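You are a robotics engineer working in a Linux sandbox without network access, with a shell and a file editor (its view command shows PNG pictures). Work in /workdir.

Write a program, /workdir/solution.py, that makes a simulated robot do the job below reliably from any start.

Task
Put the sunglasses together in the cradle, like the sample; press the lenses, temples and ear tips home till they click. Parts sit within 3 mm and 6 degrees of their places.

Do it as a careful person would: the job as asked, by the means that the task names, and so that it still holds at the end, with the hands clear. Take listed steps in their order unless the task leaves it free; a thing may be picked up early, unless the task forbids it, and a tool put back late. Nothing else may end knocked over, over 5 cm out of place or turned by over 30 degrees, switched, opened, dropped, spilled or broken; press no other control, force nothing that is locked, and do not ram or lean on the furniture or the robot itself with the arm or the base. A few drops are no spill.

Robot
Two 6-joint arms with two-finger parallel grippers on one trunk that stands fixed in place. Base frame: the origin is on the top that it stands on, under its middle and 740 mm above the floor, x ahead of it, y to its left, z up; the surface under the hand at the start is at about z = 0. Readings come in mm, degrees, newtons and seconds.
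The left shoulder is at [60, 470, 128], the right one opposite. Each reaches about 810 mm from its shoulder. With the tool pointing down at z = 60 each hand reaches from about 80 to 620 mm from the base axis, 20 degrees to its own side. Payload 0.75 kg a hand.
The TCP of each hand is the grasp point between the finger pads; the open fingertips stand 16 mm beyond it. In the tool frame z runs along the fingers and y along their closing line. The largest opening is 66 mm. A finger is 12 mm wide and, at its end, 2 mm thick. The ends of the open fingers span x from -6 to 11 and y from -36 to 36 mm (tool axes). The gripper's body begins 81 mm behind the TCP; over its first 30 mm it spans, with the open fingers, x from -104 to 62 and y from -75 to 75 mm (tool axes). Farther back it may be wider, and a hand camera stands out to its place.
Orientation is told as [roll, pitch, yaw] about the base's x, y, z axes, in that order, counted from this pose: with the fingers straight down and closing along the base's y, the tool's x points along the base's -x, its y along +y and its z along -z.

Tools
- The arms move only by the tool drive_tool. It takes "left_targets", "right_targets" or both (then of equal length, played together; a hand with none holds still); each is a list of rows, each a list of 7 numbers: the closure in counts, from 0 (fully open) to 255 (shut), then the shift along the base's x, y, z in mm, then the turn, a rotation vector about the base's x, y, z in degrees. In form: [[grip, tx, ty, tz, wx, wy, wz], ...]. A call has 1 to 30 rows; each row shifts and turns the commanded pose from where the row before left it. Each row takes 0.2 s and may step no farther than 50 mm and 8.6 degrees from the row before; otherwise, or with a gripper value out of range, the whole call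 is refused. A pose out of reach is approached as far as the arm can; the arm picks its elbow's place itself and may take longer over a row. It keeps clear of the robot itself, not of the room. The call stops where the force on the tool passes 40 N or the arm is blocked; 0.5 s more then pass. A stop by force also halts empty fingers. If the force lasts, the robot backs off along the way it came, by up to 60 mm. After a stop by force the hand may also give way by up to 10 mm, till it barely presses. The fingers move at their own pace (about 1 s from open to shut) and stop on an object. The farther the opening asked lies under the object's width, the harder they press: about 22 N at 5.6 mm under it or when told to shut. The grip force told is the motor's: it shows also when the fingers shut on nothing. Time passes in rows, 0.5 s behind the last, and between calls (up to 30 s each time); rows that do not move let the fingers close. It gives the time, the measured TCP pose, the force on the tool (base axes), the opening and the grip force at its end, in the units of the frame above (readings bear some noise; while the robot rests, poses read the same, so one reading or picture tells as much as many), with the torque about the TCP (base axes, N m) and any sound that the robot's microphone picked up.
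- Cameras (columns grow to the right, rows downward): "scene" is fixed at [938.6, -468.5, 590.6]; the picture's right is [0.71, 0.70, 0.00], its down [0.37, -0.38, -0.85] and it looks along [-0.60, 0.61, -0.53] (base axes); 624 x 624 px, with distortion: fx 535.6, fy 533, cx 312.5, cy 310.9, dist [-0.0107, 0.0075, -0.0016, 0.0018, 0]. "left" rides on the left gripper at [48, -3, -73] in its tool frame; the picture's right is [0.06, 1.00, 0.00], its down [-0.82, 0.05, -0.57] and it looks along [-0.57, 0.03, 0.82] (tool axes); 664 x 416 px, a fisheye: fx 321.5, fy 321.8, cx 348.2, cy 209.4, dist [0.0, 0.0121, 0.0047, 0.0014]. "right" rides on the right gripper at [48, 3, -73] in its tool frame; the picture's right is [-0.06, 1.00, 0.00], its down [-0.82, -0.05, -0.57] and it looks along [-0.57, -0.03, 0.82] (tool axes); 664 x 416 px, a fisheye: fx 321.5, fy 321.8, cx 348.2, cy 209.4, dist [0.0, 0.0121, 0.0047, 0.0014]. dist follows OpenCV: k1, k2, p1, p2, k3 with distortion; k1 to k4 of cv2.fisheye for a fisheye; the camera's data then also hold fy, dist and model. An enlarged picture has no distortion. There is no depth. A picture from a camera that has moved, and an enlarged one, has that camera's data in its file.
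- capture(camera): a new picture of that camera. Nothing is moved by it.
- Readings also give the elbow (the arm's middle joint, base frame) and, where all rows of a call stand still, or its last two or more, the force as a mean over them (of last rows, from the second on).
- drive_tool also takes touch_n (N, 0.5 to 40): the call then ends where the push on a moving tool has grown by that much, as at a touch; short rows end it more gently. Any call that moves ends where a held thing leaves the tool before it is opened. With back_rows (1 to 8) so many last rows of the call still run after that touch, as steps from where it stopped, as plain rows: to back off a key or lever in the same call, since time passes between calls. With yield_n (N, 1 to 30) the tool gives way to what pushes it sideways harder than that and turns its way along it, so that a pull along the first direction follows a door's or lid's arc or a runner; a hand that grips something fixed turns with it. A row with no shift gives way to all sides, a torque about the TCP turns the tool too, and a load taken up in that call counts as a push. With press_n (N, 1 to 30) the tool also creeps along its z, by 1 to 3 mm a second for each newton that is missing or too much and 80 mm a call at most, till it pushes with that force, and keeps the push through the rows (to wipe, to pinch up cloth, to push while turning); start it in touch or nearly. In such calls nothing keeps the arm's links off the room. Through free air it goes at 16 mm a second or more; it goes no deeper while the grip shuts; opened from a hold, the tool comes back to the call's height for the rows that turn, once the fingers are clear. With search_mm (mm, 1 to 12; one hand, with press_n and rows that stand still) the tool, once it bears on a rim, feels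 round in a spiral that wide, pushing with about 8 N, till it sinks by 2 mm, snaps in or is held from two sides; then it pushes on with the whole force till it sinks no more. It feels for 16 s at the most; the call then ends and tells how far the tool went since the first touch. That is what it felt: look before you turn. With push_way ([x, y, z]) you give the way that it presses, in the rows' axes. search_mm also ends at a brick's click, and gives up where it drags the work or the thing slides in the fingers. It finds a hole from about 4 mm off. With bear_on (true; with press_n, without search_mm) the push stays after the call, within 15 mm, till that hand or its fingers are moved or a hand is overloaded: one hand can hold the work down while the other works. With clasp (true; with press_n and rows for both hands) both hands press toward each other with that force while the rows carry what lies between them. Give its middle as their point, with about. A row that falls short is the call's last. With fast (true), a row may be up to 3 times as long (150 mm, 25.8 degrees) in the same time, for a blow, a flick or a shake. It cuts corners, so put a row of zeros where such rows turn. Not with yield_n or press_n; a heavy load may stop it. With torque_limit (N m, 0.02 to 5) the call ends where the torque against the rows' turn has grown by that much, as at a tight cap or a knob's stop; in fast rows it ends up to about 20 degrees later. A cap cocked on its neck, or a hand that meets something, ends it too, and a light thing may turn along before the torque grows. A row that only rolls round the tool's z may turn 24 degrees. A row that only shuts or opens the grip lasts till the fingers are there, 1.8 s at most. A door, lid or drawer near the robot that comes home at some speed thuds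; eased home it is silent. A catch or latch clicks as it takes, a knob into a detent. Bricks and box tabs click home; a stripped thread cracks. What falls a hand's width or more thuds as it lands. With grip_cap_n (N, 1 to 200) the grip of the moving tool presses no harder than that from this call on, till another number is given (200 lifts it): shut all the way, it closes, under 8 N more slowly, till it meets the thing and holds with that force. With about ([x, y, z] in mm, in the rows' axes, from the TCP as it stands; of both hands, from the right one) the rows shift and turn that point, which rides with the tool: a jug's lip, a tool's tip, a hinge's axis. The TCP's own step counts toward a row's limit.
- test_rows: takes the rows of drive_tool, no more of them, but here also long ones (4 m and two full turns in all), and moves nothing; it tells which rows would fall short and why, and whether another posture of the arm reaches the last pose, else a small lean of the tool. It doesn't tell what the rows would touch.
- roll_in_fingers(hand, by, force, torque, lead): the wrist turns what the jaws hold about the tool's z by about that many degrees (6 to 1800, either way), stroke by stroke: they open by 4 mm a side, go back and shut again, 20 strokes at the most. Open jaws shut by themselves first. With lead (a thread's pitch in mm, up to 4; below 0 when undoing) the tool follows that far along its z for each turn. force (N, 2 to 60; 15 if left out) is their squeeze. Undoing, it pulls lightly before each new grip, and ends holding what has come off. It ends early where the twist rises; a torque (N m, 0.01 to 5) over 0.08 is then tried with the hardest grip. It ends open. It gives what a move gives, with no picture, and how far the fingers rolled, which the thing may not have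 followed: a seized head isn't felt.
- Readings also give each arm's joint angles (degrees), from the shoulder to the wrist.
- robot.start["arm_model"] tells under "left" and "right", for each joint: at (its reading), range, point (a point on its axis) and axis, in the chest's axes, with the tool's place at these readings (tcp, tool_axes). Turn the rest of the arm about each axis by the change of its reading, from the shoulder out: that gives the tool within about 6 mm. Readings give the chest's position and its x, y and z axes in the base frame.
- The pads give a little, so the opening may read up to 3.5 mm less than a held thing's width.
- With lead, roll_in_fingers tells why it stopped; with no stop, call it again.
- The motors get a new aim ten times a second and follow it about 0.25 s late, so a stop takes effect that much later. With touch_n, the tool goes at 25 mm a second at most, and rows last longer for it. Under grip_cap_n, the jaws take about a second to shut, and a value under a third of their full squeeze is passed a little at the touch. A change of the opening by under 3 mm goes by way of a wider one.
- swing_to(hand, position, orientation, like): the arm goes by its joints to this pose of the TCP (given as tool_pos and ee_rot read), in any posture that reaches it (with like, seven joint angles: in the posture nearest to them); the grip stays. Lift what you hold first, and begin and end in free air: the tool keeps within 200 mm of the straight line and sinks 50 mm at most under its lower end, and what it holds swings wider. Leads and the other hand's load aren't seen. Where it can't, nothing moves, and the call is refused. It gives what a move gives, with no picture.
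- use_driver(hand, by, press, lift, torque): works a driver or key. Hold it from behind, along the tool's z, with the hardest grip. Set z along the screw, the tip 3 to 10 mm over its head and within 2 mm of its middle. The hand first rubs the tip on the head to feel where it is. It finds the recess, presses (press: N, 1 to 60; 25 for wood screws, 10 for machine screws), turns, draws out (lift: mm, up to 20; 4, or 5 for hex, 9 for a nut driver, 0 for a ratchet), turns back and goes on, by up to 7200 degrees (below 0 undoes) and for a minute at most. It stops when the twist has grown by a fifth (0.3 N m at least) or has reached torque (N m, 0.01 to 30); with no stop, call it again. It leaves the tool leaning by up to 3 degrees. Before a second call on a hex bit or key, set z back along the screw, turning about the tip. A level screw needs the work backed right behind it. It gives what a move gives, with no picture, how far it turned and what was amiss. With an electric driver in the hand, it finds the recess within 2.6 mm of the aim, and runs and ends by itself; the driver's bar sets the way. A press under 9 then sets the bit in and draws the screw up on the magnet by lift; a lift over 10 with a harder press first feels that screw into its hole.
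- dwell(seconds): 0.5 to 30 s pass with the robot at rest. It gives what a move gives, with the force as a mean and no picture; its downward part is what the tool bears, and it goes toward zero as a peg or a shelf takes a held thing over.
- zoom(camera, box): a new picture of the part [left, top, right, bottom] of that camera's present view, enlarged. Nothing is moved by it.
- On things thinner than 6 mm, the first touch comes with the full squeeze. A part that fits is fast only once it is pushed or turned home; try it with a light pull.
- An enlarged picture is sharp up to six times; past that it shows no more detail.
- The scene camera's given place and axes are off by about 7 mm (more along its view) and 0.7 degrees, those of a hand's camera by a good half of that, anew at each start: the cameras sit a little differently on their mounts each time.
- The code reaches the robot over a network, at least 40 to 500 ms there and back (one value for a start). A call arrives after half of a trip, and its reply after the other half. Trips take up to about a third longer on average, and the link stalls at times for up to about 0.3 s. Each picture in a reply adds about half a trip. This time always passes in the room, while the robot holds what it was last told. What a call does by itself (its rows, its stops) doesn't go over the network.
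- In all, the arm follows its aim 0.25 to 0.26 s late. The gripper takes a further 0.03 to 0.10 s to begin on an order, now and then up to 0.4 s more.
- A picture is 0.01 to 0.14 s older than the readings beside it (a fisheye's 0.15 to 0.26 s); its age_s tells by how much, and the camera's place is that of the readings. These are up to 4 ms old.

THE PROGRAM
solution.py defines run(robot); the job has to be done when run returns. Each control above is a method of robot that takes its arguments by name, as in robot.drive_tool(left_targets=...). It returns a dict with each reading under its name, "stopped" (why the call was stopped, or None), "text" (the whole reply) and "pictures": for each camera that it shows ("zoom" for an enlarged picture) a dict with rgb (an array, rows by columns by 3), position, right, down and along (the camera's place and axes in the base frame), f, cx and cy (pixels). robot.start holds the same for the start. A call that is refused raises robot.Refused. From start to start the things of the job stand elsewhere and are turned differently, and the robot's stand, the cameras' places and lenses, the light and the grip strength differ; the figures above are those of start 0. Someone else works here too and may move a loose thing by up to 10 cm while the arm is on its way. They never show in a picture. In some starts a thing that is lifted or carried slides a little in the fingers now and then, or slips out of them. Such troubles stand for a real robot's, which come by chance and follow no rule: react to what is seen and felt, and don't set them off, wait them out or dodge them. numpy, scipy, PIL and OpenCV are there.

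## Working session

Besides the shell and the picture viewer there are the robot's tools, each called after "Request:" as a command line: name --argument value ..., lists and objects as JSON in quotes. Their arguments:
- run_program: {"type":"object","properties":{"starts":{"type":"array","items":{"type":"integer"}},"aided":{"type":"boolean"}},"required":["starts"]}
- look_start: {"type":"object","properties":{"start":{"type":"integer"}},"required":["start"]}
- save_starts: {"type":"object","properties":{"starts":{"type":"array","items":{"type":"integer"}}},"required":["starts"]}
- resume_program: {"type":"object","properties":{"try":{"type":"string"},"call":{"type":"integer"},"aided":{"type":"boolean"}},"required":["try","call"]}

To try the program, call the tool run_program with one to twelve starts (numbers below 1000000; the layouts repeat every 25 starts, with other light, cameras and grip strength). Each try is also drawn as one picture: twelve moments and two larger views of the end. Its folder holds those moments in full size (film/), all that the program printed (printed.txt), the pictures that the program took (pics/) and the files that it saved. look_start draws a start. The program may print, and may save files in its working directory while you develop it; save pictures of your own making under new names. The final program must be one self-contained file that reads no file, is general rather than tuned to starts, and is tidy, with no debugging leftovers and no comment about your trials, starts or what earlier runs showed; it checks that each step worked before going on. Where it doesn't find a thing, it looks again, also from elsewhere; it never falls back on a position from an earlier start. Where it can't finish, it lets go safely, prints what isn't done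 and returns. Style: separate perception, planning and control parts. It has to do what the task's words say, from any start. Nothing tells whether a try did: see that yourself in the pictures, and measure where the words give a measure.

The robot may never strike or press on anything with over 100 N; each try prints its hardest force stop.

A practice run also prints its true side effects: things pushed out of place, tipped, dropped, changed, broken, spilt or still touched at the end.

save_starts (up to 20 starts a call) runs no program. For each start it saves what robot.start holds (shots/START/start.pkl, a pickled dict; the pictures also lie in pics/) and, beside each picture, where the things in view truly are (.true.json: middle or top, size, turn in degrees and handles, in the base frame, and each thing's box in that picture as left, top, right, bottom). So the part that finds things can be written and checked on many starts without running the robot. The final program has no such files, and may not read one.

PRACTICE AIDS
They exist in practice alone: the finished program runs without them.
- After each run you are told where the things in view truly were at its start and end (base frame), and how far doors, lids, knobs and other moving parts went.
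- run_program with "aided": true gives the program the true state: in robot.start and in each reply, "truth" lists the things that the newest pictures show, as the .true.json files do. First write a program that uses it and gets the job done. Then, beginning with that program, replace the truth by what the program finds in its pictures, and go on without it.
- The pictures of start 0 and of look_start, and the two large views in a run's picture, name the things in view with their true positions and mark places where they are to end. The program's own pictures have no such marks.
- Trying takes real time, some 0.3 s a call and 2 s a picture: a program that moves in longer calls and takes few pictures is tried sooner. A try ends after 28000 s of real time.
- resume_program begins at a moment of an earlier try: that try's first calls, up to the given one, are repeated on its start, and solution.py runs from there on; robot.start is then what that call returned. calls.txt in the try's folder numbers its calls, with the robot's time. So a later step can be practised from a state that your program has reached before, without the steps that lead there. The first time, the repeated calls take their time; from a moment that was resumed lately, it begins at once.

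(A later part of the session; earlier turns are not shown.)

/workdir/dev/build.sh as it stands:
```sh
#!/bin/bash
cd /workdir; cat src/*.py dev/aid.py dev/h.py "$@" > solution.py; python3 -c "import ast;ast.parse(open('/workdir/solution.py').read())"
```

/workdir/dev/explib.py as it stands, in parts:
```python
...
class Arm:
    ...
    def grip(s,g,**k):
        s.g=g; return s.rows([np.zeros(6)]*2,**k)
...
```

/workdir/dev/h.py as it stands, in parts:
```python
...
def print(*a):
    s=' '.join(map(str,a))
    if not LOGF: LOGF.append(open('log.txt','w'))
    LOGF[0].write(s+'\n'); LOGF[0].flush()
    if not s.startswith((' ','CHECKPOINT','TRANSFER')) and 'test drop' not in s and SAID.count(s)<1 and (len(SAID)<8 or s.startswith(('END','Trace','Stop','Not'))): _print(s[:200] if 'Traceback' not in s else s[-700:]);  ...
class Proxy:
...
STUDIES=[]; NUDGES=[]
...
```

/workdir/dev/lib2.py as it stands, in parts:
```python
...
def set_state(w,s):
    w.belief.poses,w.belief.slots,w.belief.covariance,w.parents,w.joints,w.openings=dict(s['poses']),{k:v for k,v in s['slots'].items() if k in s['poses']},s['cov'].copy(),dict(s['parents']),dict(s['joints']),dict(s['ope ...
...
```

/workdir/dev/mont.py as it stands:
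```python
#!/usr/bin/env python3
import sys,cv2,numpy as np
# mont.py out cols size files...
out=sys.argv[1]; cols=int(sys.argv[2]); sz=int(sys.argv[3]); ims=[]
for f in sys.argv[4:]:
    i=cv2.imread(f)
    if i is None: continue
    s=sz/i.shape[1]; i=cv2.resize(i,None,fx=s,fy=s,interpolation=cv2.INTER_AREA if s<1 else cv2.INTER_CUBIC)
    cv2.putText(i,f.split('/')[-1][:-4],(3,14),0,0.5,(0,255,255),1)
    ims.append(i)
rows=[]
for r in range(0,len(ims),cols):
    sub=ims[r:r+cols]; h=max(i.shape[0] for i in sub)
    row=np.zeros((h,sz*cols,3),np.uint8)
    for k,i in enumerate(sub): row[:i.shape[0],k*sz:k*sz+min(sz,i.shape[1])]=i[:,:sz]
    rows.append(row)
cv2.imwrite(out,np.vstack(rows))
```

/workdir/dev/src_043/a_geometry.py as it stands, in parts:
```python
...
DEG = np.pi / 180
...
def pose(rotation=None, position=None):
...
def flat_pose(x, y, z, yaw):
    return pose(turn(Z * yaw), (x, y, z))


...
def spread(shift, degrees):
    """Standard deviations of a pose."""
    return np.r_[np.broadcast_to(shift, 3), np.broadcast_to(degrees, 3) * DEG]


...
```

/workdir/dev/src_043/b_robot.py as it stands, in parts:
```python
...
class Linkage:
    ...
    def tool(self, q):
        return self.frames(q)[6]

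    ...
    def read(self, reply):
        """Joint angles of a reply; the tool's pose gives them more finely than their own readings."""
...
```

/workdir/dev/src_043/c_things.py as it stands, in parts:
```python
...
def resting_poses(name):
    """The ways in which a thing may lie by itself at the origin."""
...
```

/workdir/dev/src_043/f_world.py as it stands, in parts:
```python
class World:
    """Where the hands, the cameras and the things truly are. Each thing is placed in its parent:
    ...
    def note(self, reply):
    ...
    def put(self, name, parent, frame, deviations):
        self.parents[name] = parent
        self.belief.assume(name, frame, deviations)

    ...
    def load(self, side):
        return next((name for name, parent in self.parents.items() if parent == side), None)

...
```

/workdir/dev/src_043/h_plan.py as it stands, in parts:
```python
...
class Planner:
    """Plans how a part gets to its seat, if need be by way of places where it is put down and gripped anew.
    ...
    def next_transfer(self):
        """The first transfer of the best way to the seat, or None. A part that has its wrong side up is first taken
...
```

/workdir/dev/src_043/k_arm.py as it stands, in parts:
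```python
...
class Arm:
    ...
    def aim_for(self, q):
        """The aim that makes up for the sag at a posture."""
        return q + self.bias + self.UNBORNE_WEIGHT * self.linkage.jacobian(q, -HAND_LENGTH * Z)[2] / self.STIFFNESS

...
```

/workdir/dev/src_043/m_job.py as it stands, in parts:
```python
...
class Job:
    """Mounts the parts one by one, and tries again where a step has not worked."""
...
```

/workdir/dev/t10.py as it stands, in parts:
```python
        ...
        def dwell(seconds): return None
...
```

View /workdir/runs/043_start226/film.png

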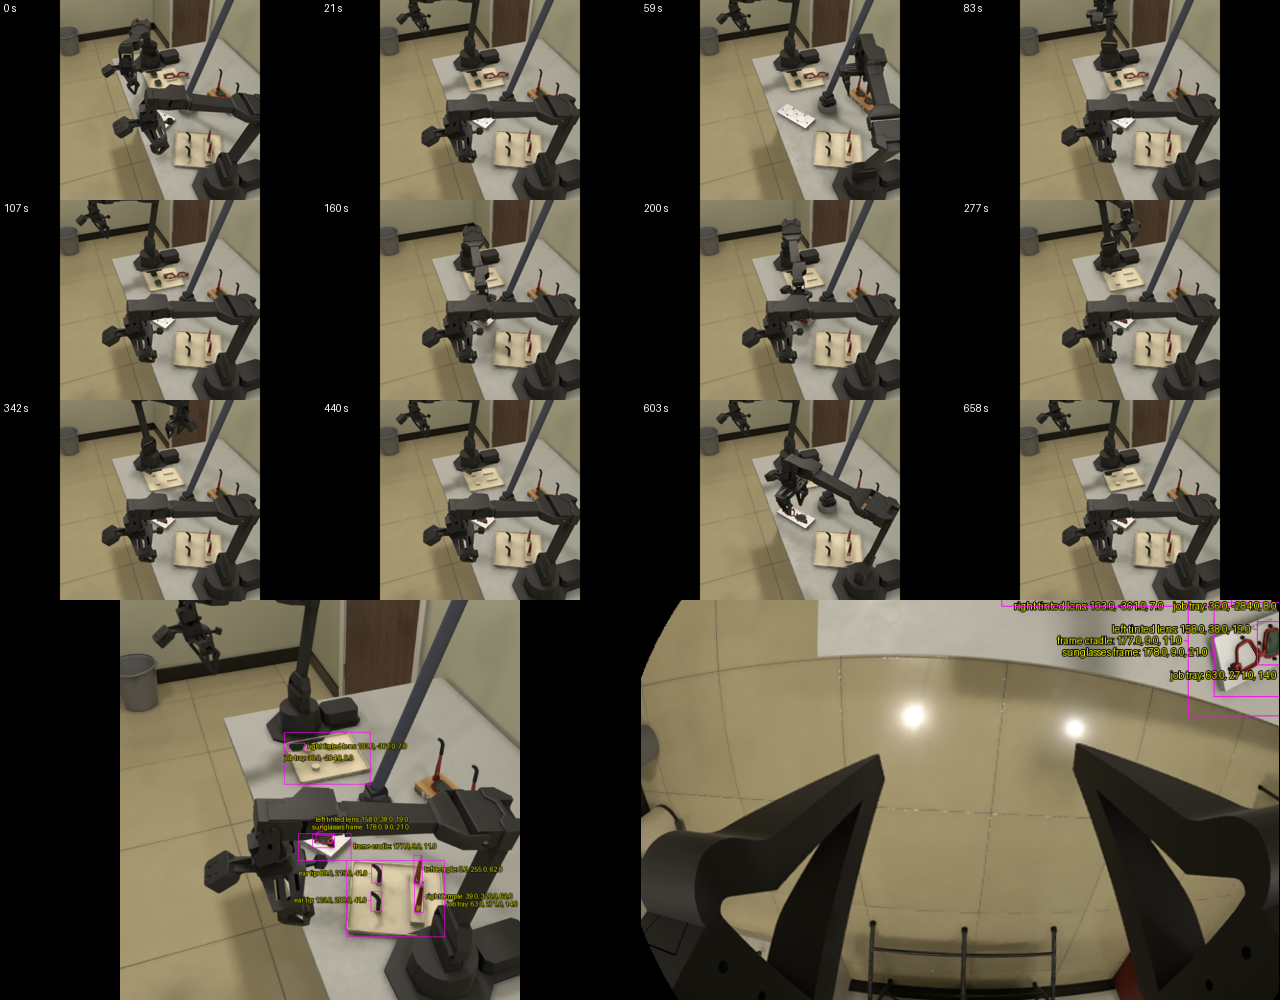

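```bash
cd /workdir/runs/043_start226/pics && python3 /workdir/dev/mont.py /tmp/m.jpg 4 400 206_zoom.png 212_zoom.png 222_zoom.png 225_right.png 227_zoom.png 230_zoom.png 233_right.png 235_zoom.png 237_zoom.png 240_right.png 242_zoom.png 246_right.png 248_zoom.png 250_zoom.png 271_right.png 273_zoom.png; sed -n 203,232p ../calls.txt | tr '\n' ';'; cd /workdir; sed -n 143,230p src/g_eyes.py; cat src/d_search.py
```

```text
203 268.4 s zoom;204 270.5 s dwell;205 270.8 s zoom;206 273.5 s drive_tool;207 274.8 s dwell;208 275.0 s capture;209 276.5 s dwell;210 276.7 s zoom;211 280.0 s drive_tool;212 281.3 s dwell;213 281.5 s capture;214 283.0 s dwell;215 283.2 s zoom;216 285.6 s dwell;217 285.8 s zoom;218 288.2 s drive_tool;219 289.5 s dwell;220 289.7 s capture;221 291.2 s dwell;222 291.4 s zoom;223 293.8 s dwell;224 294.0 s zoom;225 298.9 s drive_tool;226 303.1 s drive_tool;227 304.3 s dwell;228 304.5 s capture;229 306.0 s dwell;230 306.2 s zoom;231 308.2 s dwell;232 308.4 s zoom;
    def search(self, camera, names, least_score, *within):
        """Look for things anywhere in a camera's view, or within a circle. Tells which were found."""
        world, missing, view = self.world, list(names), None
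        world.note(self.robot.dwell(seconds=0.5))
        picture = Picture(self.robot.capture(camera=camera)["pictures"][camera])
        for name in names:
            view = view or self._table_view(camera, picture, missing)
            beyond = [(np.zeros(2), 50)] + [(linkage.shoulder, 100) for linkage in world.linkages.values()]
            if name != "sample" and "sample" in world.parents:
                beyond.append((world.pose("sample")[:2, 3], SAMPLE_RADIUS * (2 if name.endswith("tray") else 1)))
            guesses = self._guesses(view, name, view.zone(list(within), beyond))
            for _ in range(2):
                if name in missing and guesses and guesses[0][0] > least_score:
                    near = [norm(difference(frame, guesses[0][1])[:2]) < 110 for _, frame in guesses]
                    if self._confirm(camera, name, list(itertools.compress(guesses, near))):
                        missing, view = [other for other in missing if other != name], None
                    guesses = list(itertools.compress(guesses, np.logical_not(near)))
        return [name for name in names if name not in missing]

    def _table_view(self, camera, picture, missing):
        """The view from above, without the camera's own fingers and the things that are known."""
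        world, eye = self.world, self.world.camera(camera).pose
        sought = [member for name in missing for member in world.family(name)]
        known = [(SHAPES[name], inverse(eye) @ world.pose(name)) for name in world.parents if name not in sought]
        own = [(fingers(world.openings[camera]), inverse(eye) @ world.tool(camera))] if camera in SIDES else []
        colours = {colour for name in sought for colour in SHAPES[name].colours} - {PLAIN, STROKE}
        masks = picture.cover(own, 6), picture.cover(known, 2)
        return TableView(picture, eye, *masks, picture.cover(known, 2, colours) if set(sought) <= set(PARTS) else masks[1])

    def _guesses(self, view, name, zone):
        """Scores and poses of a thing, with all that is on it, the best first."""
        world, before, guesses = self.world, self.world.snapshot(), []
        for rest in resting_poses(name):
            rest = shifted(rest, 5 * Z * (name in PARTS))
            world.lay(name, rest)
            marks = [(kind, carry(world.pose(member), points)) for member in world.family(name)
                     for kind, points in MARKS.get(member, ()) if kind != CLEAR or member not in world.parents.values()]
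            guesses += [(score, place @ rest) for score, place in view.candidates(marks, zone)]
        world.restore(before)
        if name in PARTS:
            guesses = [(score, world.raised(name, frame, view.eye[:3, 3])) for score, frame in guesses]
        return sorted(guesses, key=lambda guess: -guess[0])

    def _confirm(self, camera, name, guesses):
        """Try scored poses of a thing on closer pictures, and keep the one that fits best. The best poses of a part
        are fitted anew, those of a tall one also rolled about its length."""
        matches = self._matches(camera, name, [guess for guess in guesses if guess[0] > 0.7 * guesses[0][0]])
        if name in PARTS and name in self.world.parents and matches[0].support > 0.35:
            for step in (45, 360) if PARTS[name].tall else (360,):
                frames = [match.pose for match in matches[:4]] + [self.world.pose(name)]
                matches = self._matches(camera, name, [(0, frame @ pose(turn(Z * roll * DEG)))
                                                       for frame in frames for roll in range(0, 360, step)])
        sure = name == "sample" or matches[0].support > 0.65 and matches[0].distinct
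        if sure:
            self.world.restore(matches[0].snapshot)
        return sure

    def _matches(self, camera, name, guesses):
        """Fit scored poses of a thing to a picture of the first one. The best match comes first."""
        world, before, matches = self.world, self.world.snapshot(), []
        world.lay(name, guesses[0][1])
        members = [member for member in world.family(name) if member in MARKS]
        picture = self.enlarge(camera, self.corners(members), 15)
        for score, frame in guesses:
            world.lay(name, frame)
            middle = world.estimate(name) @ pose(frame[:3, :3].T, SHAPES[name].centres.mean(0))
            doubt = spread((7, 7, 20), (40, 40, 6))
            world.belief.learn(world.camera(camera).inverse() @ middle, np.zeros(6), np.diag(doubt ** -2))
            fits = [self.fit(camera, picture, member) for member in members]
            support = np.average([fit.support for fit in fits], weights=[len(fit.outline.points) + 1 for fit in fits])
            merit = support + score / 2
            distinct = sum(fit.evidence for fit in fits) > Fit.LEAST_EVIDENCE and not any(map(world.on_sample, members))
            if name in PARTS:
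                contrast, frame = fits[0].contrast, world.camera(camera).pose @ fits[0].pose
                whole = picture.holds(picture.project(carry(fits[0].pose, SHAPES[name].coloured))).mean()
                merit = support + fits[0].hints + contrast + whole / 3
                distinct = distinct and contrast > 0.25 and whole > 0.6
            matches.append(Match(merit, support, distinct, frame, world.snapshot()))
            world.restore(before)
        return sorted(matches, key=lambda match: -match.merit)


class TableView:
    """A wide picture laid out as seen from above, in which to look for things by their marks."""

    CORNER, CELL, ROWS, COLUMNS, BORDER = np.array([-330, -600]), 3.0, 320, 400, 36

    def __init__(self, picture, eye, hidden, known, alike):
        """The masks tell what is hidden, where known things are, and where these may be mistaken for what is sought."""
        self.picture, self.eye, self.layers = picture, eye, {}
        rgb = cv2.GaussianBlur(picture.rgb, (0, 0), 0.7)
        level, redness = np.log(rgb[..., 1] + 12), strength_of(np.array(RED), rgb)
        ground = cv2.morphologyEx(level, cv2.MORPH_CLOSE, np.ones((int(60 * picture.focal[0] / eye[2, 3]) | 1,) * 2))
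        dim = np.clip((ground - level - 0.4) / 0.4, 0, 1)
        reddish = np.clip((redness - np.median(redness) - 0.1) / 0.2, 0, 1) * (ground - level > 0.15)
        clear = (1 - np.maximum(dim, reddish)) * (level > np.percentile(level, 70) - 1)
        black = cv2.erode(dim * (abs(redness - np.median(redness)) < 0.15), np.ones((3, 3)))
        dark = np.where(known, 0.8 * black * (1 - alike), dim * (1 - reddish))
        maps = np.dstack([reddish * (1 - alike), dark, np.maximum(clear, known)])
        self.maps = cv2.dilate(maps * (1 - hidden[..., None]), np.ones((3, 3)))

    def points(self, level):
        return np.dstack(np.broadcast_arrays(*np.indices((self.ROWS, self.COLUMNS)), level)) * self.CELL + np.r_[self.CORNER, 0]

    def layer(self, level):
        """The maps for points at one height, made tolerant by a few mm."""
        if level not in self.layers:
            pixels = self.picture.project(carry(inverse(self.eye), self.points(level))).astype(np.float32)
            maps = cv2.remap(self.maps, pixels, None, cv2.INTER_LINEAR)
            for share in (0.9, 0.7):
                maps = np.maximum(maps, share * cv2.dilate(maps, cv2.getStructuringElement(cv2.MORPH_CROSS, (3, 3))))
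            self.layers[level] = [np.pad(maps[..., kind], self.BORDER) for kind in (REDDISH, DARK, CLEAR)]
        return self.layers[level]

    def zone(self, within, beyond):
        """The cells that can be looked at closely, within some circles and beyond others."""
        points = self.points(0)
        zone = unit(carry(inverse(self.eye), points))[..., 2] > 0.62
        for number, (middle, radius) in enumerate(within + beyond):
            zone &= (np.linalg.norm(points[..., :2] - middle[:2], axis=2) < radius) == (number < len(within))
        return zone

    def candidates(self, marks, zone, count=16):
        """Scores and poses in a zone at which these marks match, the best first."""
        yaws, peaks = np.arange(0, 360, 6) * DEG, []
        for yaw in yaws:
            score = zone
            for kind, points in marks:
                cells = np.round(points @ turn(Z * yaw).T / self.CELL + (self.BORDER, self.BORDER, 0)).astype(int)
                score = score * sum(self.layer(z)[kind][x:x + self.ROWS, y:y + self.COLUMNS] for x, y, z in cells) / len(cells)
            for _ in range(3):
                spot = np.unravel_index(score.argmax(), score.shape)
                peaks.append((score[spot] ** (2 / len(marks)), flat_pose(*(self.CORNER + np.array(spot) * self.CELL), 0, yaw)))
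                cv2.circle(score, (int(spot[1]), int(spot[0])), 12, 0, -1)
        best = []
        for score, place in sorted(peaks, key=lambda peak: -peak[0]):
            if len(best) < count and all(norm(difference(place, other) / spread(25, 17)) > 1 for _, other in best):
                best.append((score, place))
        return best
```

View /tmp/m.jpg

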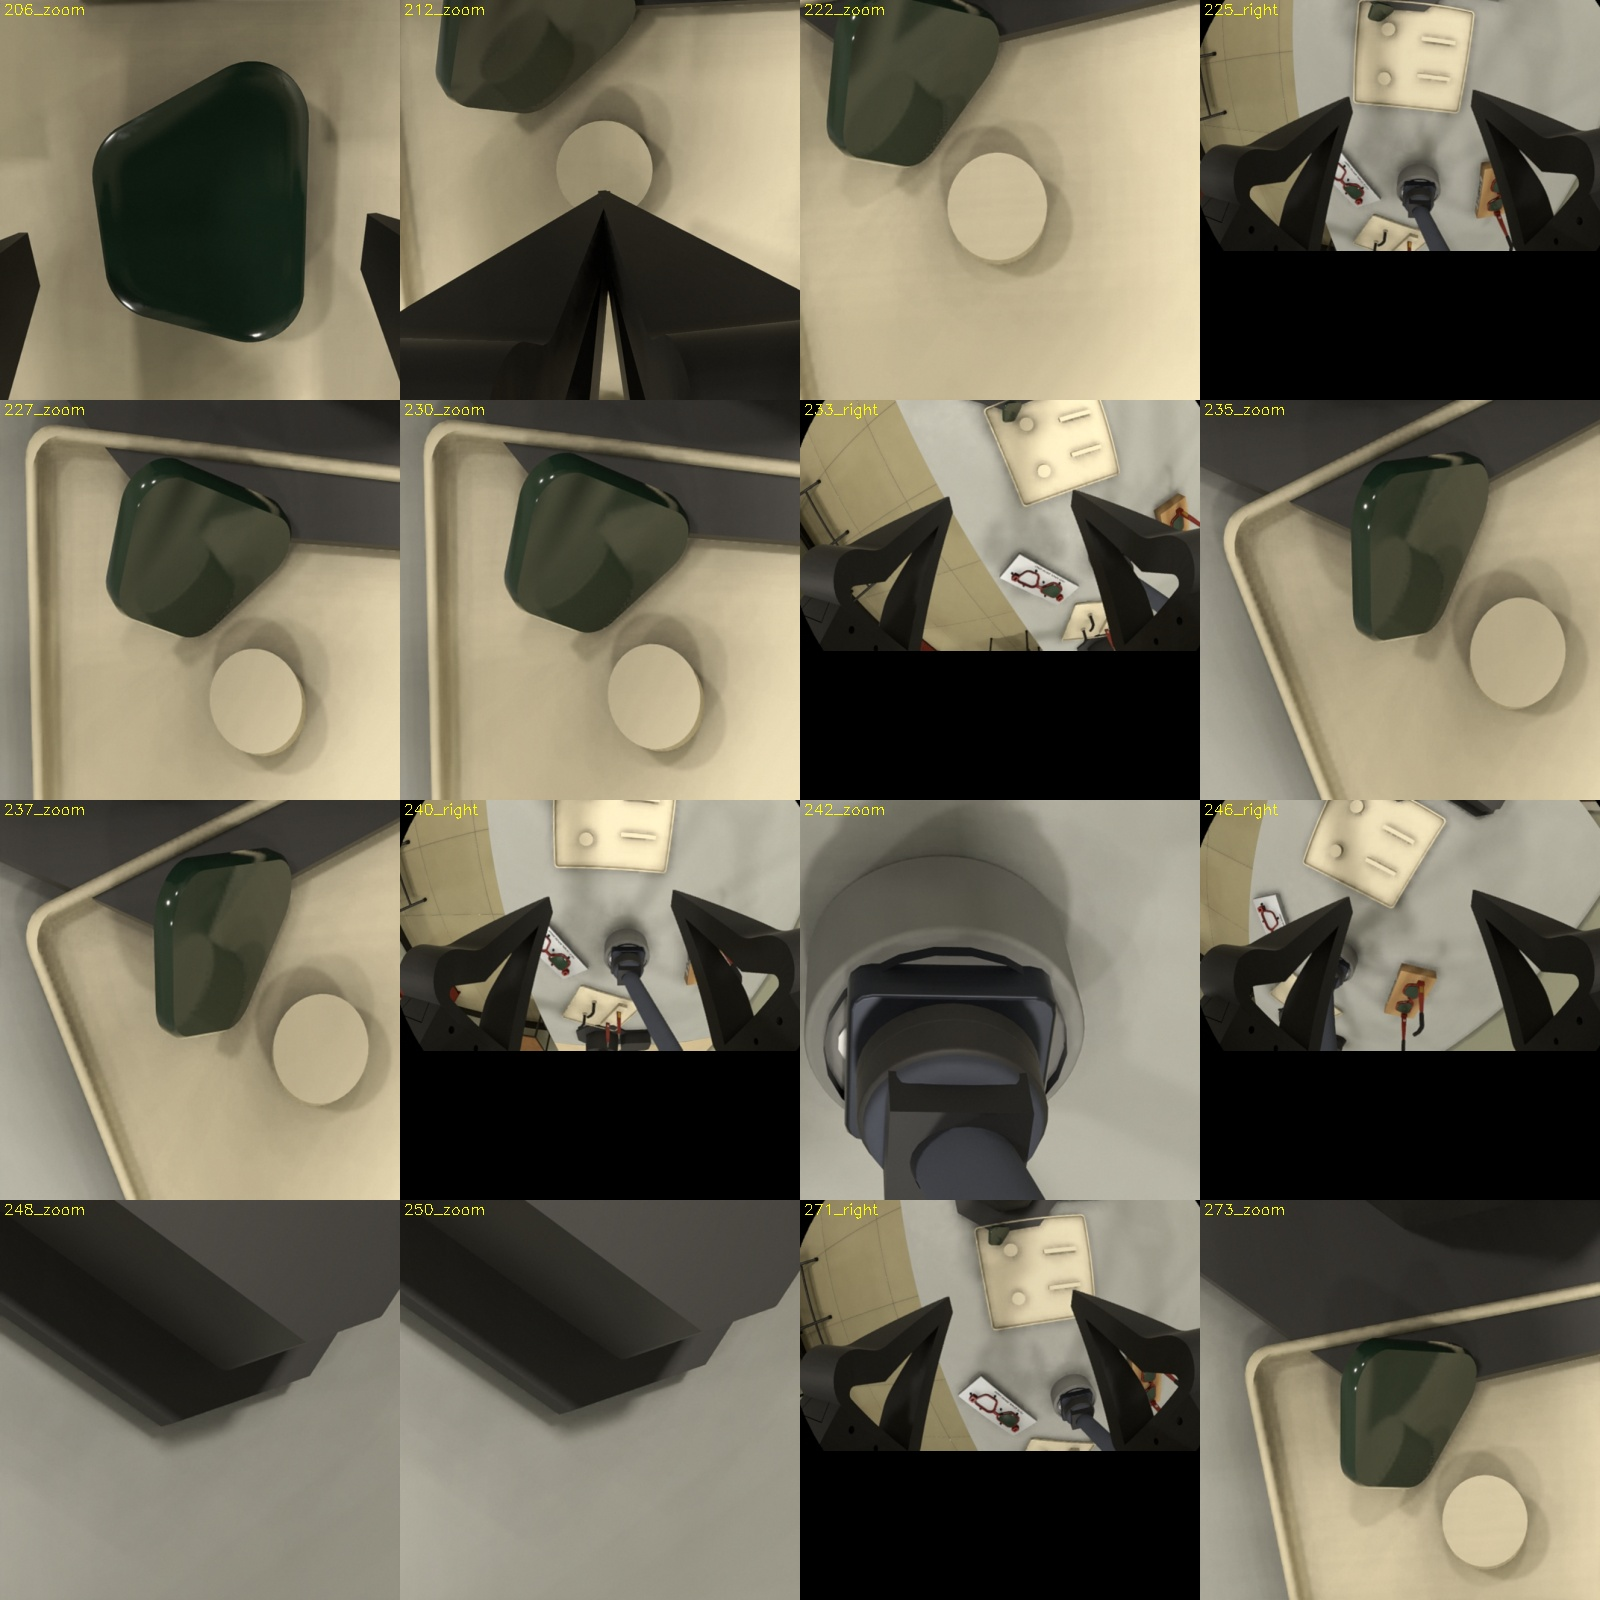

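```bash
cd /workdir && for f in runs/0[234]*/printed.txt; do d=$(dirname $f); if grep -q 'test drop\|def drop' $d/solution.py; then continue; fi; grep -H 'slipped out\|left the tool' $f | cut -c6-110; done; echo; sed -n 172,190p runs/043_start226/calls.txt | tr '\n' ';'; echo; cat dev/p7.py; cat dev/lib2.py | cut -c1-220
```

```text
021_start7/printed.txt:  [264] EXTRA ['stopped in row 1 (left hand): the held thing left the tool; the co
021_start7/printed.txt:right temple: the left arm stopped: stopped in row 1 (left hand): the held thing l
022_start111/printed.txt:  [1321] EXTRA ['stopped in row 1 (left hand): the held thing left the tool; the
022_start111/printed.txt:left temple: the left arm stopped: stopped in row 1 (left hand): the held thing 
022_start111/printed.txt:  [1812] EXTRA ['stopped in row 7 (left hand): the held thing left the tool; the
022_start111/printed.txt:left temple: the left arm stopped: stopped in row 7 (left hand): the held thing 
022_start121/printed.txt:  [333] EXTRA ['heard: thud', 'stopped in row 9 (left hand): the held thing left
022_start121/printed.txt:right temple: the left arm stopped: stopped in row 9 (left hand): the held thing
022_start7/printed.txt:frame: it has slipped out of the fingers
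022_start7/printed.txt:  [77] EXTRA ['stopped in row 1 (left hand): the held thing left the tool; the com
028_start116/printed.txt:left lens: it has slipped out of the fingers
028_start116/printed.txt:left lens: the right arm stopped: stopped in row 15 (right hand): the held thing
041_start211/printed.txt:frame: stopped in row 16 (right hand): the held thing left the tool; the command
041_start213/printed.txt:right lens: it has slipped out of the fingers
043_start226/printed.txt:right lens: it has slipped out of the fingers

172 232.2 s zoom;173 233.5 s drive_tool;174 234.6 s drive_tool;175 236.0 s dwell;176 236.2 s zoom;177 237.3 s drive_tool;178 238.2 s drive_tool;179 239.5 s drive_tool;180 241.5 s drive_tool;181 242.7 s dwell;182 242.9 s zoom;183 244.1 s drive_tool;184 245.6 s drive_tool;185 247.3 s drive_tool;186 249.4 s drive_tool;187 250.4 s swing_to;188 252.1 s drive_tool;189 253.2 s drive_tool;190 254.4 s dwell;
exec(open('/workdir/dev/lib2.py').read())
d=pickle.load(open(f'/workdir/runs/{sys.argv[1]}/ck_{sys.argv[2]}.pkl','rb')); w=World(d['start']); set_state(w,d['world']); n=sys.argv[3]
print(w.pose(n).round(2)[:3])
t0=time.time(); o=Planner(w,n).next_transfer(); print('plan',o and (o.side,o.grip.width,round(np.arcsin(-o.grip.tool[2,0])/DEG),round(o.cost,1),o.goal.parent,o.goal.pose[:3,3].round()),f'{time.time()-t0:.1f}s')
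P=Planner(w,n); a,b=P.strains(P.origin),P.strains(P.part.seat); t=a+P.hold_costs; R=[]
for i in np.argsort(t):
    s,g=P.holds[i]; T=w.pose(n)@g.tool
    if np.isfinite(t[i]):
        q=w.solve(s,shifted(T,1.5*Z)); gp=np.round(P.rooms[s].gaps(q,g.width+5),1)
        R.append((-min(gp[0]+4,gp[1]-5,5)-10*g.clean,f"{s} w {g.width:.1f} lean {np.arcsin(-g.tool[2,0])/DEG:.0f} h {carry(g.tool,FINGERTIP)[2]:.0f} clean {g.clean} cost {g.cost:.1f} o {a[i]:.1f} g {b[i]:.1f} tight {P.tightness(P.origin,s,g):.1f} {(q/DEG).round()} {gp}"))
print(len(R)); print('\n'.join(r[1] for r in sorted(R)[:int(sys.argv[4])]))
import sys,pickle,json,glob,time,os
for f in sorted(glob.glob('/workdir/src/*.py')): exec(compile(open(f).read(),f,'exec'))
exec(open('/workdir/dev/aid.py').read())
np.set_printoptions(suppress=True,precision=2,linewidth=200)
def sheet(ims,cols,sz,f='/tmp/m.jpg'):
    ims=[cv2.resize(i,(sz,int(sz*ims[0].shape[0]/ims[0].shape[1])),interpolation=cv2.INTER_AREA) for i in ims]
    while len(ims)%cols: ims.append(ims[0]*0)
    cv2.imwrite(f,np.vstack([np.hstack(ims[i:i+cols]) for i in range(0,len(ims),cols)]))
def moves(run,h,T0=None):
    L=pickle.load(open(f'/workdir/runs/{run}/log.pkl','rb')); K=Linkage(L['start'],h); T=T0; out=[]
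    for n,k,a,r in L['log']:
        if k=='swing_to' and a['hand']==h: T=pose(Rotation.from_euler('xyz',a['orientation'],degrees=True).as_matrix()@TOOL_DOWN,a['position'])
        if k=='drive_tool' and h+'_targets' in a and T is not None:
            for row in a[h+'_targets']: T=pose(turn(np.array(row[4:])*DEG)@T[:3,:3],T[:3,3]+row[1:4])
        if h+'_tool_pos' in r and T is not None:
            q=K.read(r); out.append((n,k,a,K.solve(T,q),q,r,T))
    return K,out
def set_state(w,s):
    w.belief.poses,w.belief.slots,w.belief.covariance,w.parents,w.joints,w.openings=dict(s['poses']),{k:v for k,v in s['slots'].items() if k in s['poses']},s['cov'].copy(),dict(s['parents']),dict(s['joints']),dict(s['ope
def fmt(d): return f'{d[:3].round(2)} {(d[3:]/DEG).round(2)}'
def load_run(run):
    d=sorted(glob.glob(f'/workdir/runs/{run}*'))[0]; L=pickle.load(open(d+'/log.pkl','rb')); L['dir']=d
    files={}
    for f in sorted(glob.glob(d+'/pics/*.json')):
        j=json.load(open(f)); files.setdefault((tuple(j['position']),j['f'],j['cx'],j.get('age_s')),f[:-5]+'.png')
    L['P']={n:(files.get((tuple(p['position']),p['f'],p['cx'],p.get('age_s'))),p) for n,c,p in L['pics']}
    return L
def pic_of(L,n):
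    f,p=L['P'][n]; return Picture(dict(p,rgb=cv2.imread(f)[:,:,::-1]))
```

```bash
cd /workdir && ls runs/037_start176/ck_* && cat > dev/p9.py <<'EOF'
exec(open('/workdir/dev/lib2.py').read())
fs=sorted(glob.glob('/workdir/runs/037_start176/ck_*.pkl'),key=lambda f:int(f.split('_')[-1][:-4]))
d=pickle.load(open(fs[2],'rb')); w=World(d['start']); set_state(w,d['world']); n='right lens'; print(w.parents)
for rest in resting_poses(n):
  for yaw in (-7,173):
    w.put(n,None,flat_pose(103,-361,4,yaw*DEG)@rest,spread(0.3,0.5))
    o=Planner(w,n).next_transfer(); print(rest[2,2].round(1),yaw,'plan',o and (o.side,o.grip.width,round(np.arcsin(-o.grip.tool[2,0])/DEG),round(o.cost,1),o.goal.parent,o.goal.pose[:3,3].round()))
EOF
python3 dev/p9.py; cd runs/041_start213/pics; ls | grep png | tr '\n' ' ' | cut -c1-1300
```

```text
runs/037_start176/ck_109.pkl
runs/037_start176/ck_126.pkl
runs/037_start176/ck_145.pkl
runs/037_start176/ck_168.pkl
runs/037_start176/ck_215.pkl
runs/037_start176/ck_275.pkl
runs/037_start176/ck_308.pkl
runs/037_start176/ck_342.pkl
runs/037_start176/ck_86.pkl
{'sample': None, 'cradle': None, 'left lens': 'lens tray', 'right lens': 'lens tray', 'lens tray': None, 'left temple': 'temple tray', 'left ear tip': 'temple tray', 'right temple': 'temple tray', 'right ear tip': 'temple tray', 'temple tray': None, 'frame': 'cradle'}
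1.0 -7 plan ('right', 49.830424822760136, -24, np.float64(24.7), 'frame', array([35.,  1.,  2.]))
1.0 173 plan ('right', 49.830424822760136, -24, np.float64(20.3), 'frame', array([35.,  1.,  2.]))
-1.0 -7 plan None
-1.0 173 plan None
000_left.png 000_right.png 000_scene.png 002_scene.png 004_zoom.png 013_zoom.png 017_zoom.png 022_zoom.png 026_zoom.png 031_left.png 033_zoom.png 036_zoom.png 039_left.png 042_zoom.png 046_left.png 048_zoom.png 052_left.png 054_zoom.png 058_zoom.png 062_left.png 064_zoom.png 069_zoom.png 073_zoom.png 075_zoom.png 079_zoom.png 084_zoom.png 089_zoom.png 096_zoom.png 100_zoom.png 102_zoom.png 105_zoom.png 121_zoom.png 126_zoom.png 130_zoom.png 141_zoom.png 145_zoom.png 147_zoom.png 151_zoom.png 167_zoom.png 171_zoom.png 176_zoom.png 189_zoom.png 199_zoom.png 202_zoom.png 204_zoom.png 208_zoom.png 213_zoom.png 219_zoom.png 223_zoom.png 225_zoom.png 228_zoom.png 247_zoom.png 253_zoom.png 258_zoom.png 264_zoom.png 268_zoom.png 270_zoom.png 272_zoom.png 275_zoom.png 284_zoom.png 287_zoom.png 291_zoom.png 298_zoom.png 301_zoom.png 303_zoom.png 305_zoom.png 308_zoom.png 317_zoom.png 321_zoom.png 325_zoom.png 332_zoom.png 335_zoom.png 337_zoom.png 339_zoom.png 342_zoom.png 362_zoom.png 364_zoom.png 368_zoom.png 372_zoom.png 378_zoom.png 382_zoom.png 384_zoom.png 386_zoom.png 389_zoom.png 406_zoom.png 408_zoom.png 
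```

```bash
cd /workdir && cat > dev/x6.py <<'EOF'
Job.TRIES=2
EOF
dev/build.sh dev/x6.py; sed -n 148,170p src/h_plan.py; sed -n 206,270p src/h_plan.py; sed -n '/^LENS_TURNED_OVER/p;/^def resting_poses/,/^def list_marks/p' src/c_things.py; sed -n '/^def viewpoint/,/^class /p' src/h_plan.py
```

```text
        if not transfer and self.part.tall and abs(upper_side[0]) > 0.6:
            return self.search([], self.free_places([pose(turn(Y * np.sign(upper_side[0]) * 20 * DEG), 5 * Z)]))
        return transfer

    def put_down(self):
        """The transfer of a held part to some free place, or None."""
        return self.search([], self.stopovers())

    def search(self, stopovers, goals):
        """Find the cheapest way by reach alone, add what its room costs, and go on so till the cheapest way is a known one."""
        places, known = [self.origin, *stopovers, *goals], set()
        costs = np.array([self.strains(place) for place in places])
        while True:
            total, way = cheapest_way(costs, self.hold_costs, len(goals))
            if total == np.inf:
                return None
            unknown = {(place, hold) for first, hold, last in way for place in (first, last)} - known
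            if not unknown:
                return Transfer(self.name, *self.holds[way[0][1]], self.origin, places[way[0][2]], total)
            place, hold = min(unknown, key=lambda pair: 0 < pair[0] <= len(stopovers))
            costs[place, hold] += self.tightness(places[place], *self.holds[hold])
            known.add((place, hold))

        stores = [self.part.store] if self.part.store and self.origin.parent != self.part.store.parent else []
        return stores + self.free_places([rest for rest in resting_poses(self.name) if rest is not LENS_TURNED_OVER])

    def free_places(self, rests, count=40):
        """Places for the part, in these poses, that keep clear of all edges.
        They lie between the things, where there must be table."""
        world, chance, places = self.world, np.random.default_rng(0), []
        posts = np.array([(0, 0)] + [linkage.shoulder[:2] for linkage in world.linkages.values()])
        edges = np.vstack([carry(world.pose(name), SHAPES[name].cloud) for name in world.parents if name != self.name])
        table, edges = ConvexHull(np.vstack([posts, edges[edges[:, 2] < 5, :2]])).equations, KDTree(edges[:, :2])
        for rest in itertools.islice(itertools.cycle(rests), 6000):
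            place = flat_pose(*chance.normal((220, 0, 0, 0), (150, 180, 0, 10))) @ rest
            points = carry(place, self.part.shape.cloud[::5])[:, :2]
            if ((points @ table[:, :2].T + table[:, 2]).max() < -5 and edges.query(points)[0].min() > 15
                    and (np.linalg.norm(points[:, None] - posts, axis=2) > (80, 140, 140)).all()):
                places.append(Place(None, shifted(place, Z * world.ground(place[None, :3, 3], self.name)), 0.0))
                if len(places) == count:
                    break
        return places


def cheapest_way(costs, hold_costs, goal_count):
    """From the cost of each hold at each place, the least total from the first place to one of the last ones,
    and its steps as (place, hold, place)."""
    totals, ways = np.r_[0, np.full(len(costs) - 1, np.inf)], [[]] * len(costs)
    for _ in range(4):
        taking = totals[:, None] + costs
        origins, arriving = taking.argmin(0), taking.min(0) + hold_costs + costs
        ways = [ways[origins[hold]] + [(origins[hold], hold, place)] if arriving[place, hold] < totals[place] else ways[place]
                for place, hold in enumerate(arriving.argmin(1))]
        totals = np.minimum(totals, arriving.min(1))
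    return min(zip(totals[::-1][:goal_count], ways[::-1]), default=(np.inf, []))


def easiest_order(world, names):
    """The order in which parts are least in each other's way."""
    def cost(order):
        before, total = world.snapshot(), 0.0
        for name in order:
            transfer = Planner(world, name).search([], [PARTS[name].seat])
            total += transfer.cost if transfer else 8 * TRANSFER_COST
            world.put(name, PARTS[name].seat.parent, PARTS[name].seat.pose, spread(1, 1))
        world.restore(before)
        return total

    return min(itertools.permutations(names), key=cost)


def viewpoint(world, side, target, height, plumb):
    """A posture from which a hand's camera looks down on a point of the table, from right above it if plumb, or None."""
    room, shoulder = Room(world, side, other_arm=False), world.linkages[side].shoulder[:2]
    way = np.asarray(target)[:2] - shoulder
    for drop, short in itertools.product((0, 25, 50, 80, -50), (-45, 0, 40, 90, 150) if plumb else (40, 90, 0, 150)):
        radius = np.clip(norm(way) - short, 200, 470 - short)
        lean = np.arctan2(norm(way) - radius + 48, height - drop + 73) - 17 * DEG
        rotation = turn(Z * np.arctan2(way[1], way[0])) @ turn(-Y * lean) @ TOOL_DOWN
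        q = world.solve(side, pose(rotation, np.r_[shoulder + radius * unit(way), height - drop]))
        if room.allows(q) and room.gap(q) > 30:
            return q
    return None


LENS_TURNED_OVER = pose(turn(X * np.pi), Z * LENS_THICKNESS)
def resting_poses(name):
    """The ways in which a thing may lie by itself at the origin."""
    if name in PARTS and PARTS[name].tall:
        height = SHAPES[name].points[:, 0].max() if PARTS[name].kind == "ear tip" else 3.8
        return [pose(turn(Y * way * np.pi / 2), (-35 * way, 0, height)) for way in (1, -1)]
    if name.endswith("lens"):
        return [pose(), LENS_TURNED_OVER]
    return [pose(None, Z * {"cradle": CRADLE_HEIGHT, "sample": SAMPLE_HEIGHT}.get(name, 0))]


MARKS = list_marks()


def viewpoint(world, side, target, height, plumb):
    """A posture from which a hand's camera looks down on a point of the table, from right above it if plumb, or None."""
    room, shoulder = Room(world, side, other_arm=False), world.linkages[side].shoulder[:2]
    way = np.asarray(target)[:2] - shoulder
    for drop, short in itertools.product((0, 25, 50, 80, -50), (-45, 0, 40, 90, 150) if plumb else (40, 90, 0, 150)):
        radius = np.clip(norm(way) - short, 200, 470 - short)
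        lean = np.arctan2(norm(way) - radius + 48, height - drop + 73) - 17 * DEG
        rotation = turn(Z * np.arctan2(way[1], way[0])) @ turn(-Y * lean) @ TOOL_DOWN
        q = world.solve(side, pose(rotation, np.r_[shoulder + radius * unit(way), height - drop]))
        if room.allows(q) and room.gap(q) > 30:
            return q
    return None
```

Request:
run_program --starts '[226]'

```text
start 226: the program ran to its end; ended at 217 s after 158 calls; force stops 0; side effects: none; picture: runs/044_start226/film.png
truly, at the start (base frame, mm): frame cradle middle [177.0, 9.0, 11.0], turned -58.0 degrees; sunglasses frame middle [-46.0, -279.0, 17.0], turned -14.0 degrees; left tinted lens middle [82.0, -241.0, 19.0], turned 88.0 degrees; right tinted lens middle [79.0, -330.0, 19.0], turned 88.0 degrees; left temple middle [5.0, 255.0, 62.0], turned 65.0 degrees; right temple middle [39.0, 326.0, 62.0], turned 65.0 degrees; ear tip middle [89.0, 215.0, 41.0], turned 65.0 degrees; ear tip middle [123.0, 288.0, 41.0], turned 65.0 degrees; job tray middle [63.0, 271.0, 14.0], turned 65.0 degrees; job tray middle [36.0, -284.0, 8.0], turned 88.0 degrees
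truly, at the end (base frame, mm): frame cradle middle [177.0, 9.0, 11.0], turned -58.0 degrees; sunglasses frame middle [178.0, 10.0, 21.0], turned -58.0 degrees; left tinted lens middle [159.0, 39.0, 19.0], turned -59.0 degrees; right tinted lens middle [79.0, -330.0, 19.0], turned 88.0 degrees; left temple middle [5.0, 255.0, 62.0], turned 65.0 degrees; right temple middle [39.0, 326.0, 62.0], turned 65.0 degrees; ear tip middle [89.0, 215.0, 41.0], turned 65.0 degrees; ear tip middle [123.0, 288.0, 41.0], turned 65.0 degrees; job tray middle [63.0, 271.0, 14.0], turned 65.0 degrees; job tray middle [36.0, -284.0, 8.0], turned 88.0 degrees
Not mounted: left temple, left ear tip, right lens, right temple, right ear tip
END mounted 2 clicks 1 pops 0 calls 158 real 225 cpu 15
```

```bash
cd /workdir && cat > dev/x7.py <<'EOF'
# resume after a slip in a clean run, with the calibration of a harness run of the same start
SRC='/workdir/runs/044_start226'; LOST='right lens'; MOUNTED=['frame','left lens']
def run(robot):
    L=pickle.load(open(SRC+'/log.pkl','rb')); r=Proxy(robot); r.start=L['start']; j=Job(r); j.robot=r
    set_state(j.world,L['studies'][-1]['state']); j.world.note(robot.dwell(seconds=0.5)); j.world.clicks=len(MOUNTED)-1
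    for a in j.arms.values(): a.aim=a.aim_for(a.joints); a.anchored=False
    j.mounted=list(MOUNTED); j.lost=[LOST]; j.prepare=lambda:None; Job.TRIES=6
    step=j.step
    j.step=lambda: step() if LOST not in j.mounted else None
    try: j.run()
    except Exception: print(traceback.format_exc())
    finally:
        print('END mounted',len(j.mounted),'clicks',j.world.clicks,'pops',j.world.pops,'calls',r.n)
        pickle.dump(dict(log=r.log,pics=r.pics,studies=STUDIES,nudges=NUDGES,start=r.start),open('log.pkl','wb'))
EOF
dev/build.sh dev/x7.py; cat dev/t10.py | cut -c1-260
```

```text
exec(open('/workdir/dev/lib2.py').read())
ims=[]
for a in sys.argv[1:]:
    run,n,name=a.split(':'); n=int(n); L=load_run(run); w=World(L['start'])
    S=[s for s in L['studies'] if s.get('search') and s['n']<n][-1]; set_state(w,S['state']); cam=S['camera']
    f,p=L['P'][S['n']]; pic=pic_of(L,n)
    class R:
        start=L['start']
        def dwell(seconds): return None
        def capture(camera): return dict(pictures={camera:dict(p,rgb=cv2.imread(f)[:,:,::-1])})
    w.note=lambda r:None
    e=Eyes(R,w); e.enlarge=lambda *a:pic; t0=time.time(); sup=[]; f0=e.fit; c0=e._confirm
    eye=w.camera(cam).pose; ray=eye[:3,:3]@np.r_[(pic.size/2-pic.centre)/pic.focal,1]; spot=eye[:3,3]-ray*(eye[2,3]-10)/ray[2]
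    def fit(c,p,m): f=f0(c,p,m); F=w.pose(m); sup.append((round(float(f.support),2),round(float(f.contrast),2),round(float(f.hints),2),round(np.arctan2(F[2,1],F[2,0])/DEG))); return f
    def conf(c,n_,G): print('   guess',round(G[0][0],2),carry(G[0][1],SHAPES[n_].centres.mean(0)).round(),len(G)); return c0(c,n_,G)
    e.fit=fit; e._confirm=conf; ok=e.search(cam,[name],0.5,(spot,60)); print(a,ok,sorted(sup,key=lambda s:-sum(s[:3]))[:4],w.pose(name)[:3,3].round(),w.pose(name)[:3,2].round(2),w.middle(name).round(),f'{time.time()-t0:.1f}s')
    pl=e._placed(cam,name); ims.append(draw(bgr(pic),pic,Outline(pic,pl),pl[0][1]))
    if ok and os.environ.get('PLAN'):
        t0=time.time(); o=Planner(w,name).next_transfer(); print('   plan',o and (o.side,o.grip.width,round(np.arcsin(-o.grip.tool[2,0])/DEG),round(o.cost,1),o.goal.parent,o.goal.pose[:3,3].round()),f'{time.time()-t0:.1f}s')
sheet(ims,4,380)
```

Request:
resume_program --try "043_start226" --call 186

```text
start 226: the program ran to its end; ended at 676 s after 253 calls; force stops 0; side effects: none; picture: runs/045_start226/film.png
truly, at the start (base frame, mm): frame cradle middle [177.0, 9.0, 11.0], turned -58.0 degrees; sunglasses frame middle [-46.0, -279.0, 17.0], turned -14.0 degrees; left tinted lens middle [82.0, -241.0, 19.0], turned 88.0 degrees; right tinted lens middle [79.0, -330.0, 19.0], turned 88.0 degrees; left temple middle [5.0, 255.0, 62.0], turned 65.0 degrees; right temple middle [39.0, 326.0, 62.0], turned 65.0 degrees; ear tip middle [89.0, 215.0, 41.0], turned 65.0 degrees; ear tip middle [123.0, 288.0, 41.0], turned 65.0 degrees; job tray middle [63.0, 271.0, 14.0], turned 65.0 degrees; job tray middle [36.0, -284.0, 8.0], turned 88.0 degrees
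truly, at the end (base frame, mm): frame cradle middle [177.0, 9.0, 11.0], turned -58.0 degrees; sunglasses frame middle [178.0, 9.0, 21.0], turned -56.0 degrees; left tinted lens middle [158.0, 38.0, 19.0], turned -58.0 degrees; right tinted lens middle [102.0, -361.0, 7.0], turned -6.0 degrees; left temple middle [5.0, 255.0, 62.0], turned 65.0 degrees; right temple middle [39.0, 326.0, 62.0], turned 65.0 degrees; ear tip middle [89.0, 215.0, 41.0], turned 65.0 degrees; ear tip middle [123.0, 288.0, 41.0], turned 65.0 degrees; job tray middle [63.0, 271.0, 14.0], turned 65.0 degrees; job tray middle [36.0, -284.0, 8.0], turned 88.0 degrees
Stopped: the right lens is not found.
Not mounted: left temple, left ear tip, right lens, right temple, right ear tip
END mounted 2 clicks 1 pops 0 calls 252
```

```bash
cd /workdir/runs/045_start226 && grep -v settle log.txt | cut -c1-150 | head -24; ls ov_*.jpg | head -12 | tr '\n' ' '; python3 /workdir/dev/mont.py /tmp/m.jpg 4 380 $(ls ov_*.jpg | head -4) 
```

```text
CHECKPOINT  0 t []
  [5] r sees right lens 0.00! n185 [0. 0. 0.] [0. 0. 0.] tr 0.00
  [5] r sees right lens 0.00! n185 [-0.  0. -0.] [0. 0. 0.] tr 0.00
  [5] r sees right lens 0.00! n185 [ 0.  0. -0.] [0. 0. 0.] tr 0.00
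  [10] r confirm lens tray False score 0.77 0.32 0.32 0.28 0.28 0.23 10 [  33. -363.    0.] 132 0
  [12] r confirm lens tray False score 0.69 0.33 0.33 0.23 0.21 0.20 6 [ 150. -378.    0.] -60 0
  [17] r confirm lens tray False score 0.79 0.22 0.22 0.21 0.20 0.17 8 [  33. -360.    0.] 132 0
  [19] r confirm lens tray False score 0.72 0.23 0.22 0.18 0.18 0.17 6 [ 147. -330.    0.] -6 0
  [24] r confirm lens tray False score 0.84 0.30 0.29 0.21 0.20 0.19 16 [ 15. -48.   0.] -90 0
  [29] r confirm lens tray False score 0.66 0.15 0.14 0.09 0.09 0.07 12 [ -81. -480.    0.] -102 0
  [31] r confirm lens tray False score 0.65 0.06 0.05 0.02 0.00 4 [-144. -372.    0.] 78 0
  [36] r confirm lens tray False score 0.85 0.23 0.14 0.04 0.04 0.00 5 [ -99. -444.    0.] 144 0
  [38] r confirm lens tray False score 0.85 0.32 0.28 0.28 0.25 0.25 11 [  93. -303.    0.] 48 0
  [44] l confirm lens tray False score 0.91 0.33 0.26 0.25 0.19 0.13 7 [ -12. -381.    0.] 162 0
  [46] l confirm lens tray False score 0.91 0.21 0.18 0.18 0.17 0.09 6 [-78. -84.   0.] 180 0
  [54] r confirm right lens False score 0.82 0.50 0.44 0.43 0.39 0.39 37 [  93. -366.   10.] 54 180
  [59] r confirm right lens False score 0.76 0.25 0.25 0.23 0.22 0.21 32 [ 100. -372.   14.] 78 180
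  [64] r confirm right lens False score 0.56 0.25 0.20 0.19 0.17 0.17 32 [179. -92.   8.] -30 0
  [71] r confirm right lens False score 0.87 0.47 0.45 0.38 0.36 0.33 20 [  96. -366.    5.] 174 0
  [73] r confirm right lens False score 0.86 0.35 0.26 0.22 0.20 0.17 17 [-105. -432.    5.] -108 0
  [80] r confirm right lens False score 0.92 0.41 0.38 0.37 0.36 0.34 36 [  96. -372.    5.] 156 0
  [82] r confirm right lens False score 0.77 0.25 1 [ -39. -444.    5.] 126 0
  [90] l confirm right lens False score 0.98 0.62 0.60 0.57 0.55 0.51 37 [  90. -369.    5.] 36 0
  [94] r sees right lens 0.00! n184 [0. 0. 0.] [0. 0. 0.] tr 0.00
ov_0005.jpg ov_0010.jpg ov_0012.jpg ov_0017.jpg ov_0019.jpg ov_0024.jpg ov_0029.jpg ov_0031.jpg ov_0036.jpg ov_0038.jpg ov_0044.jpg ov_0046.jpg 
```

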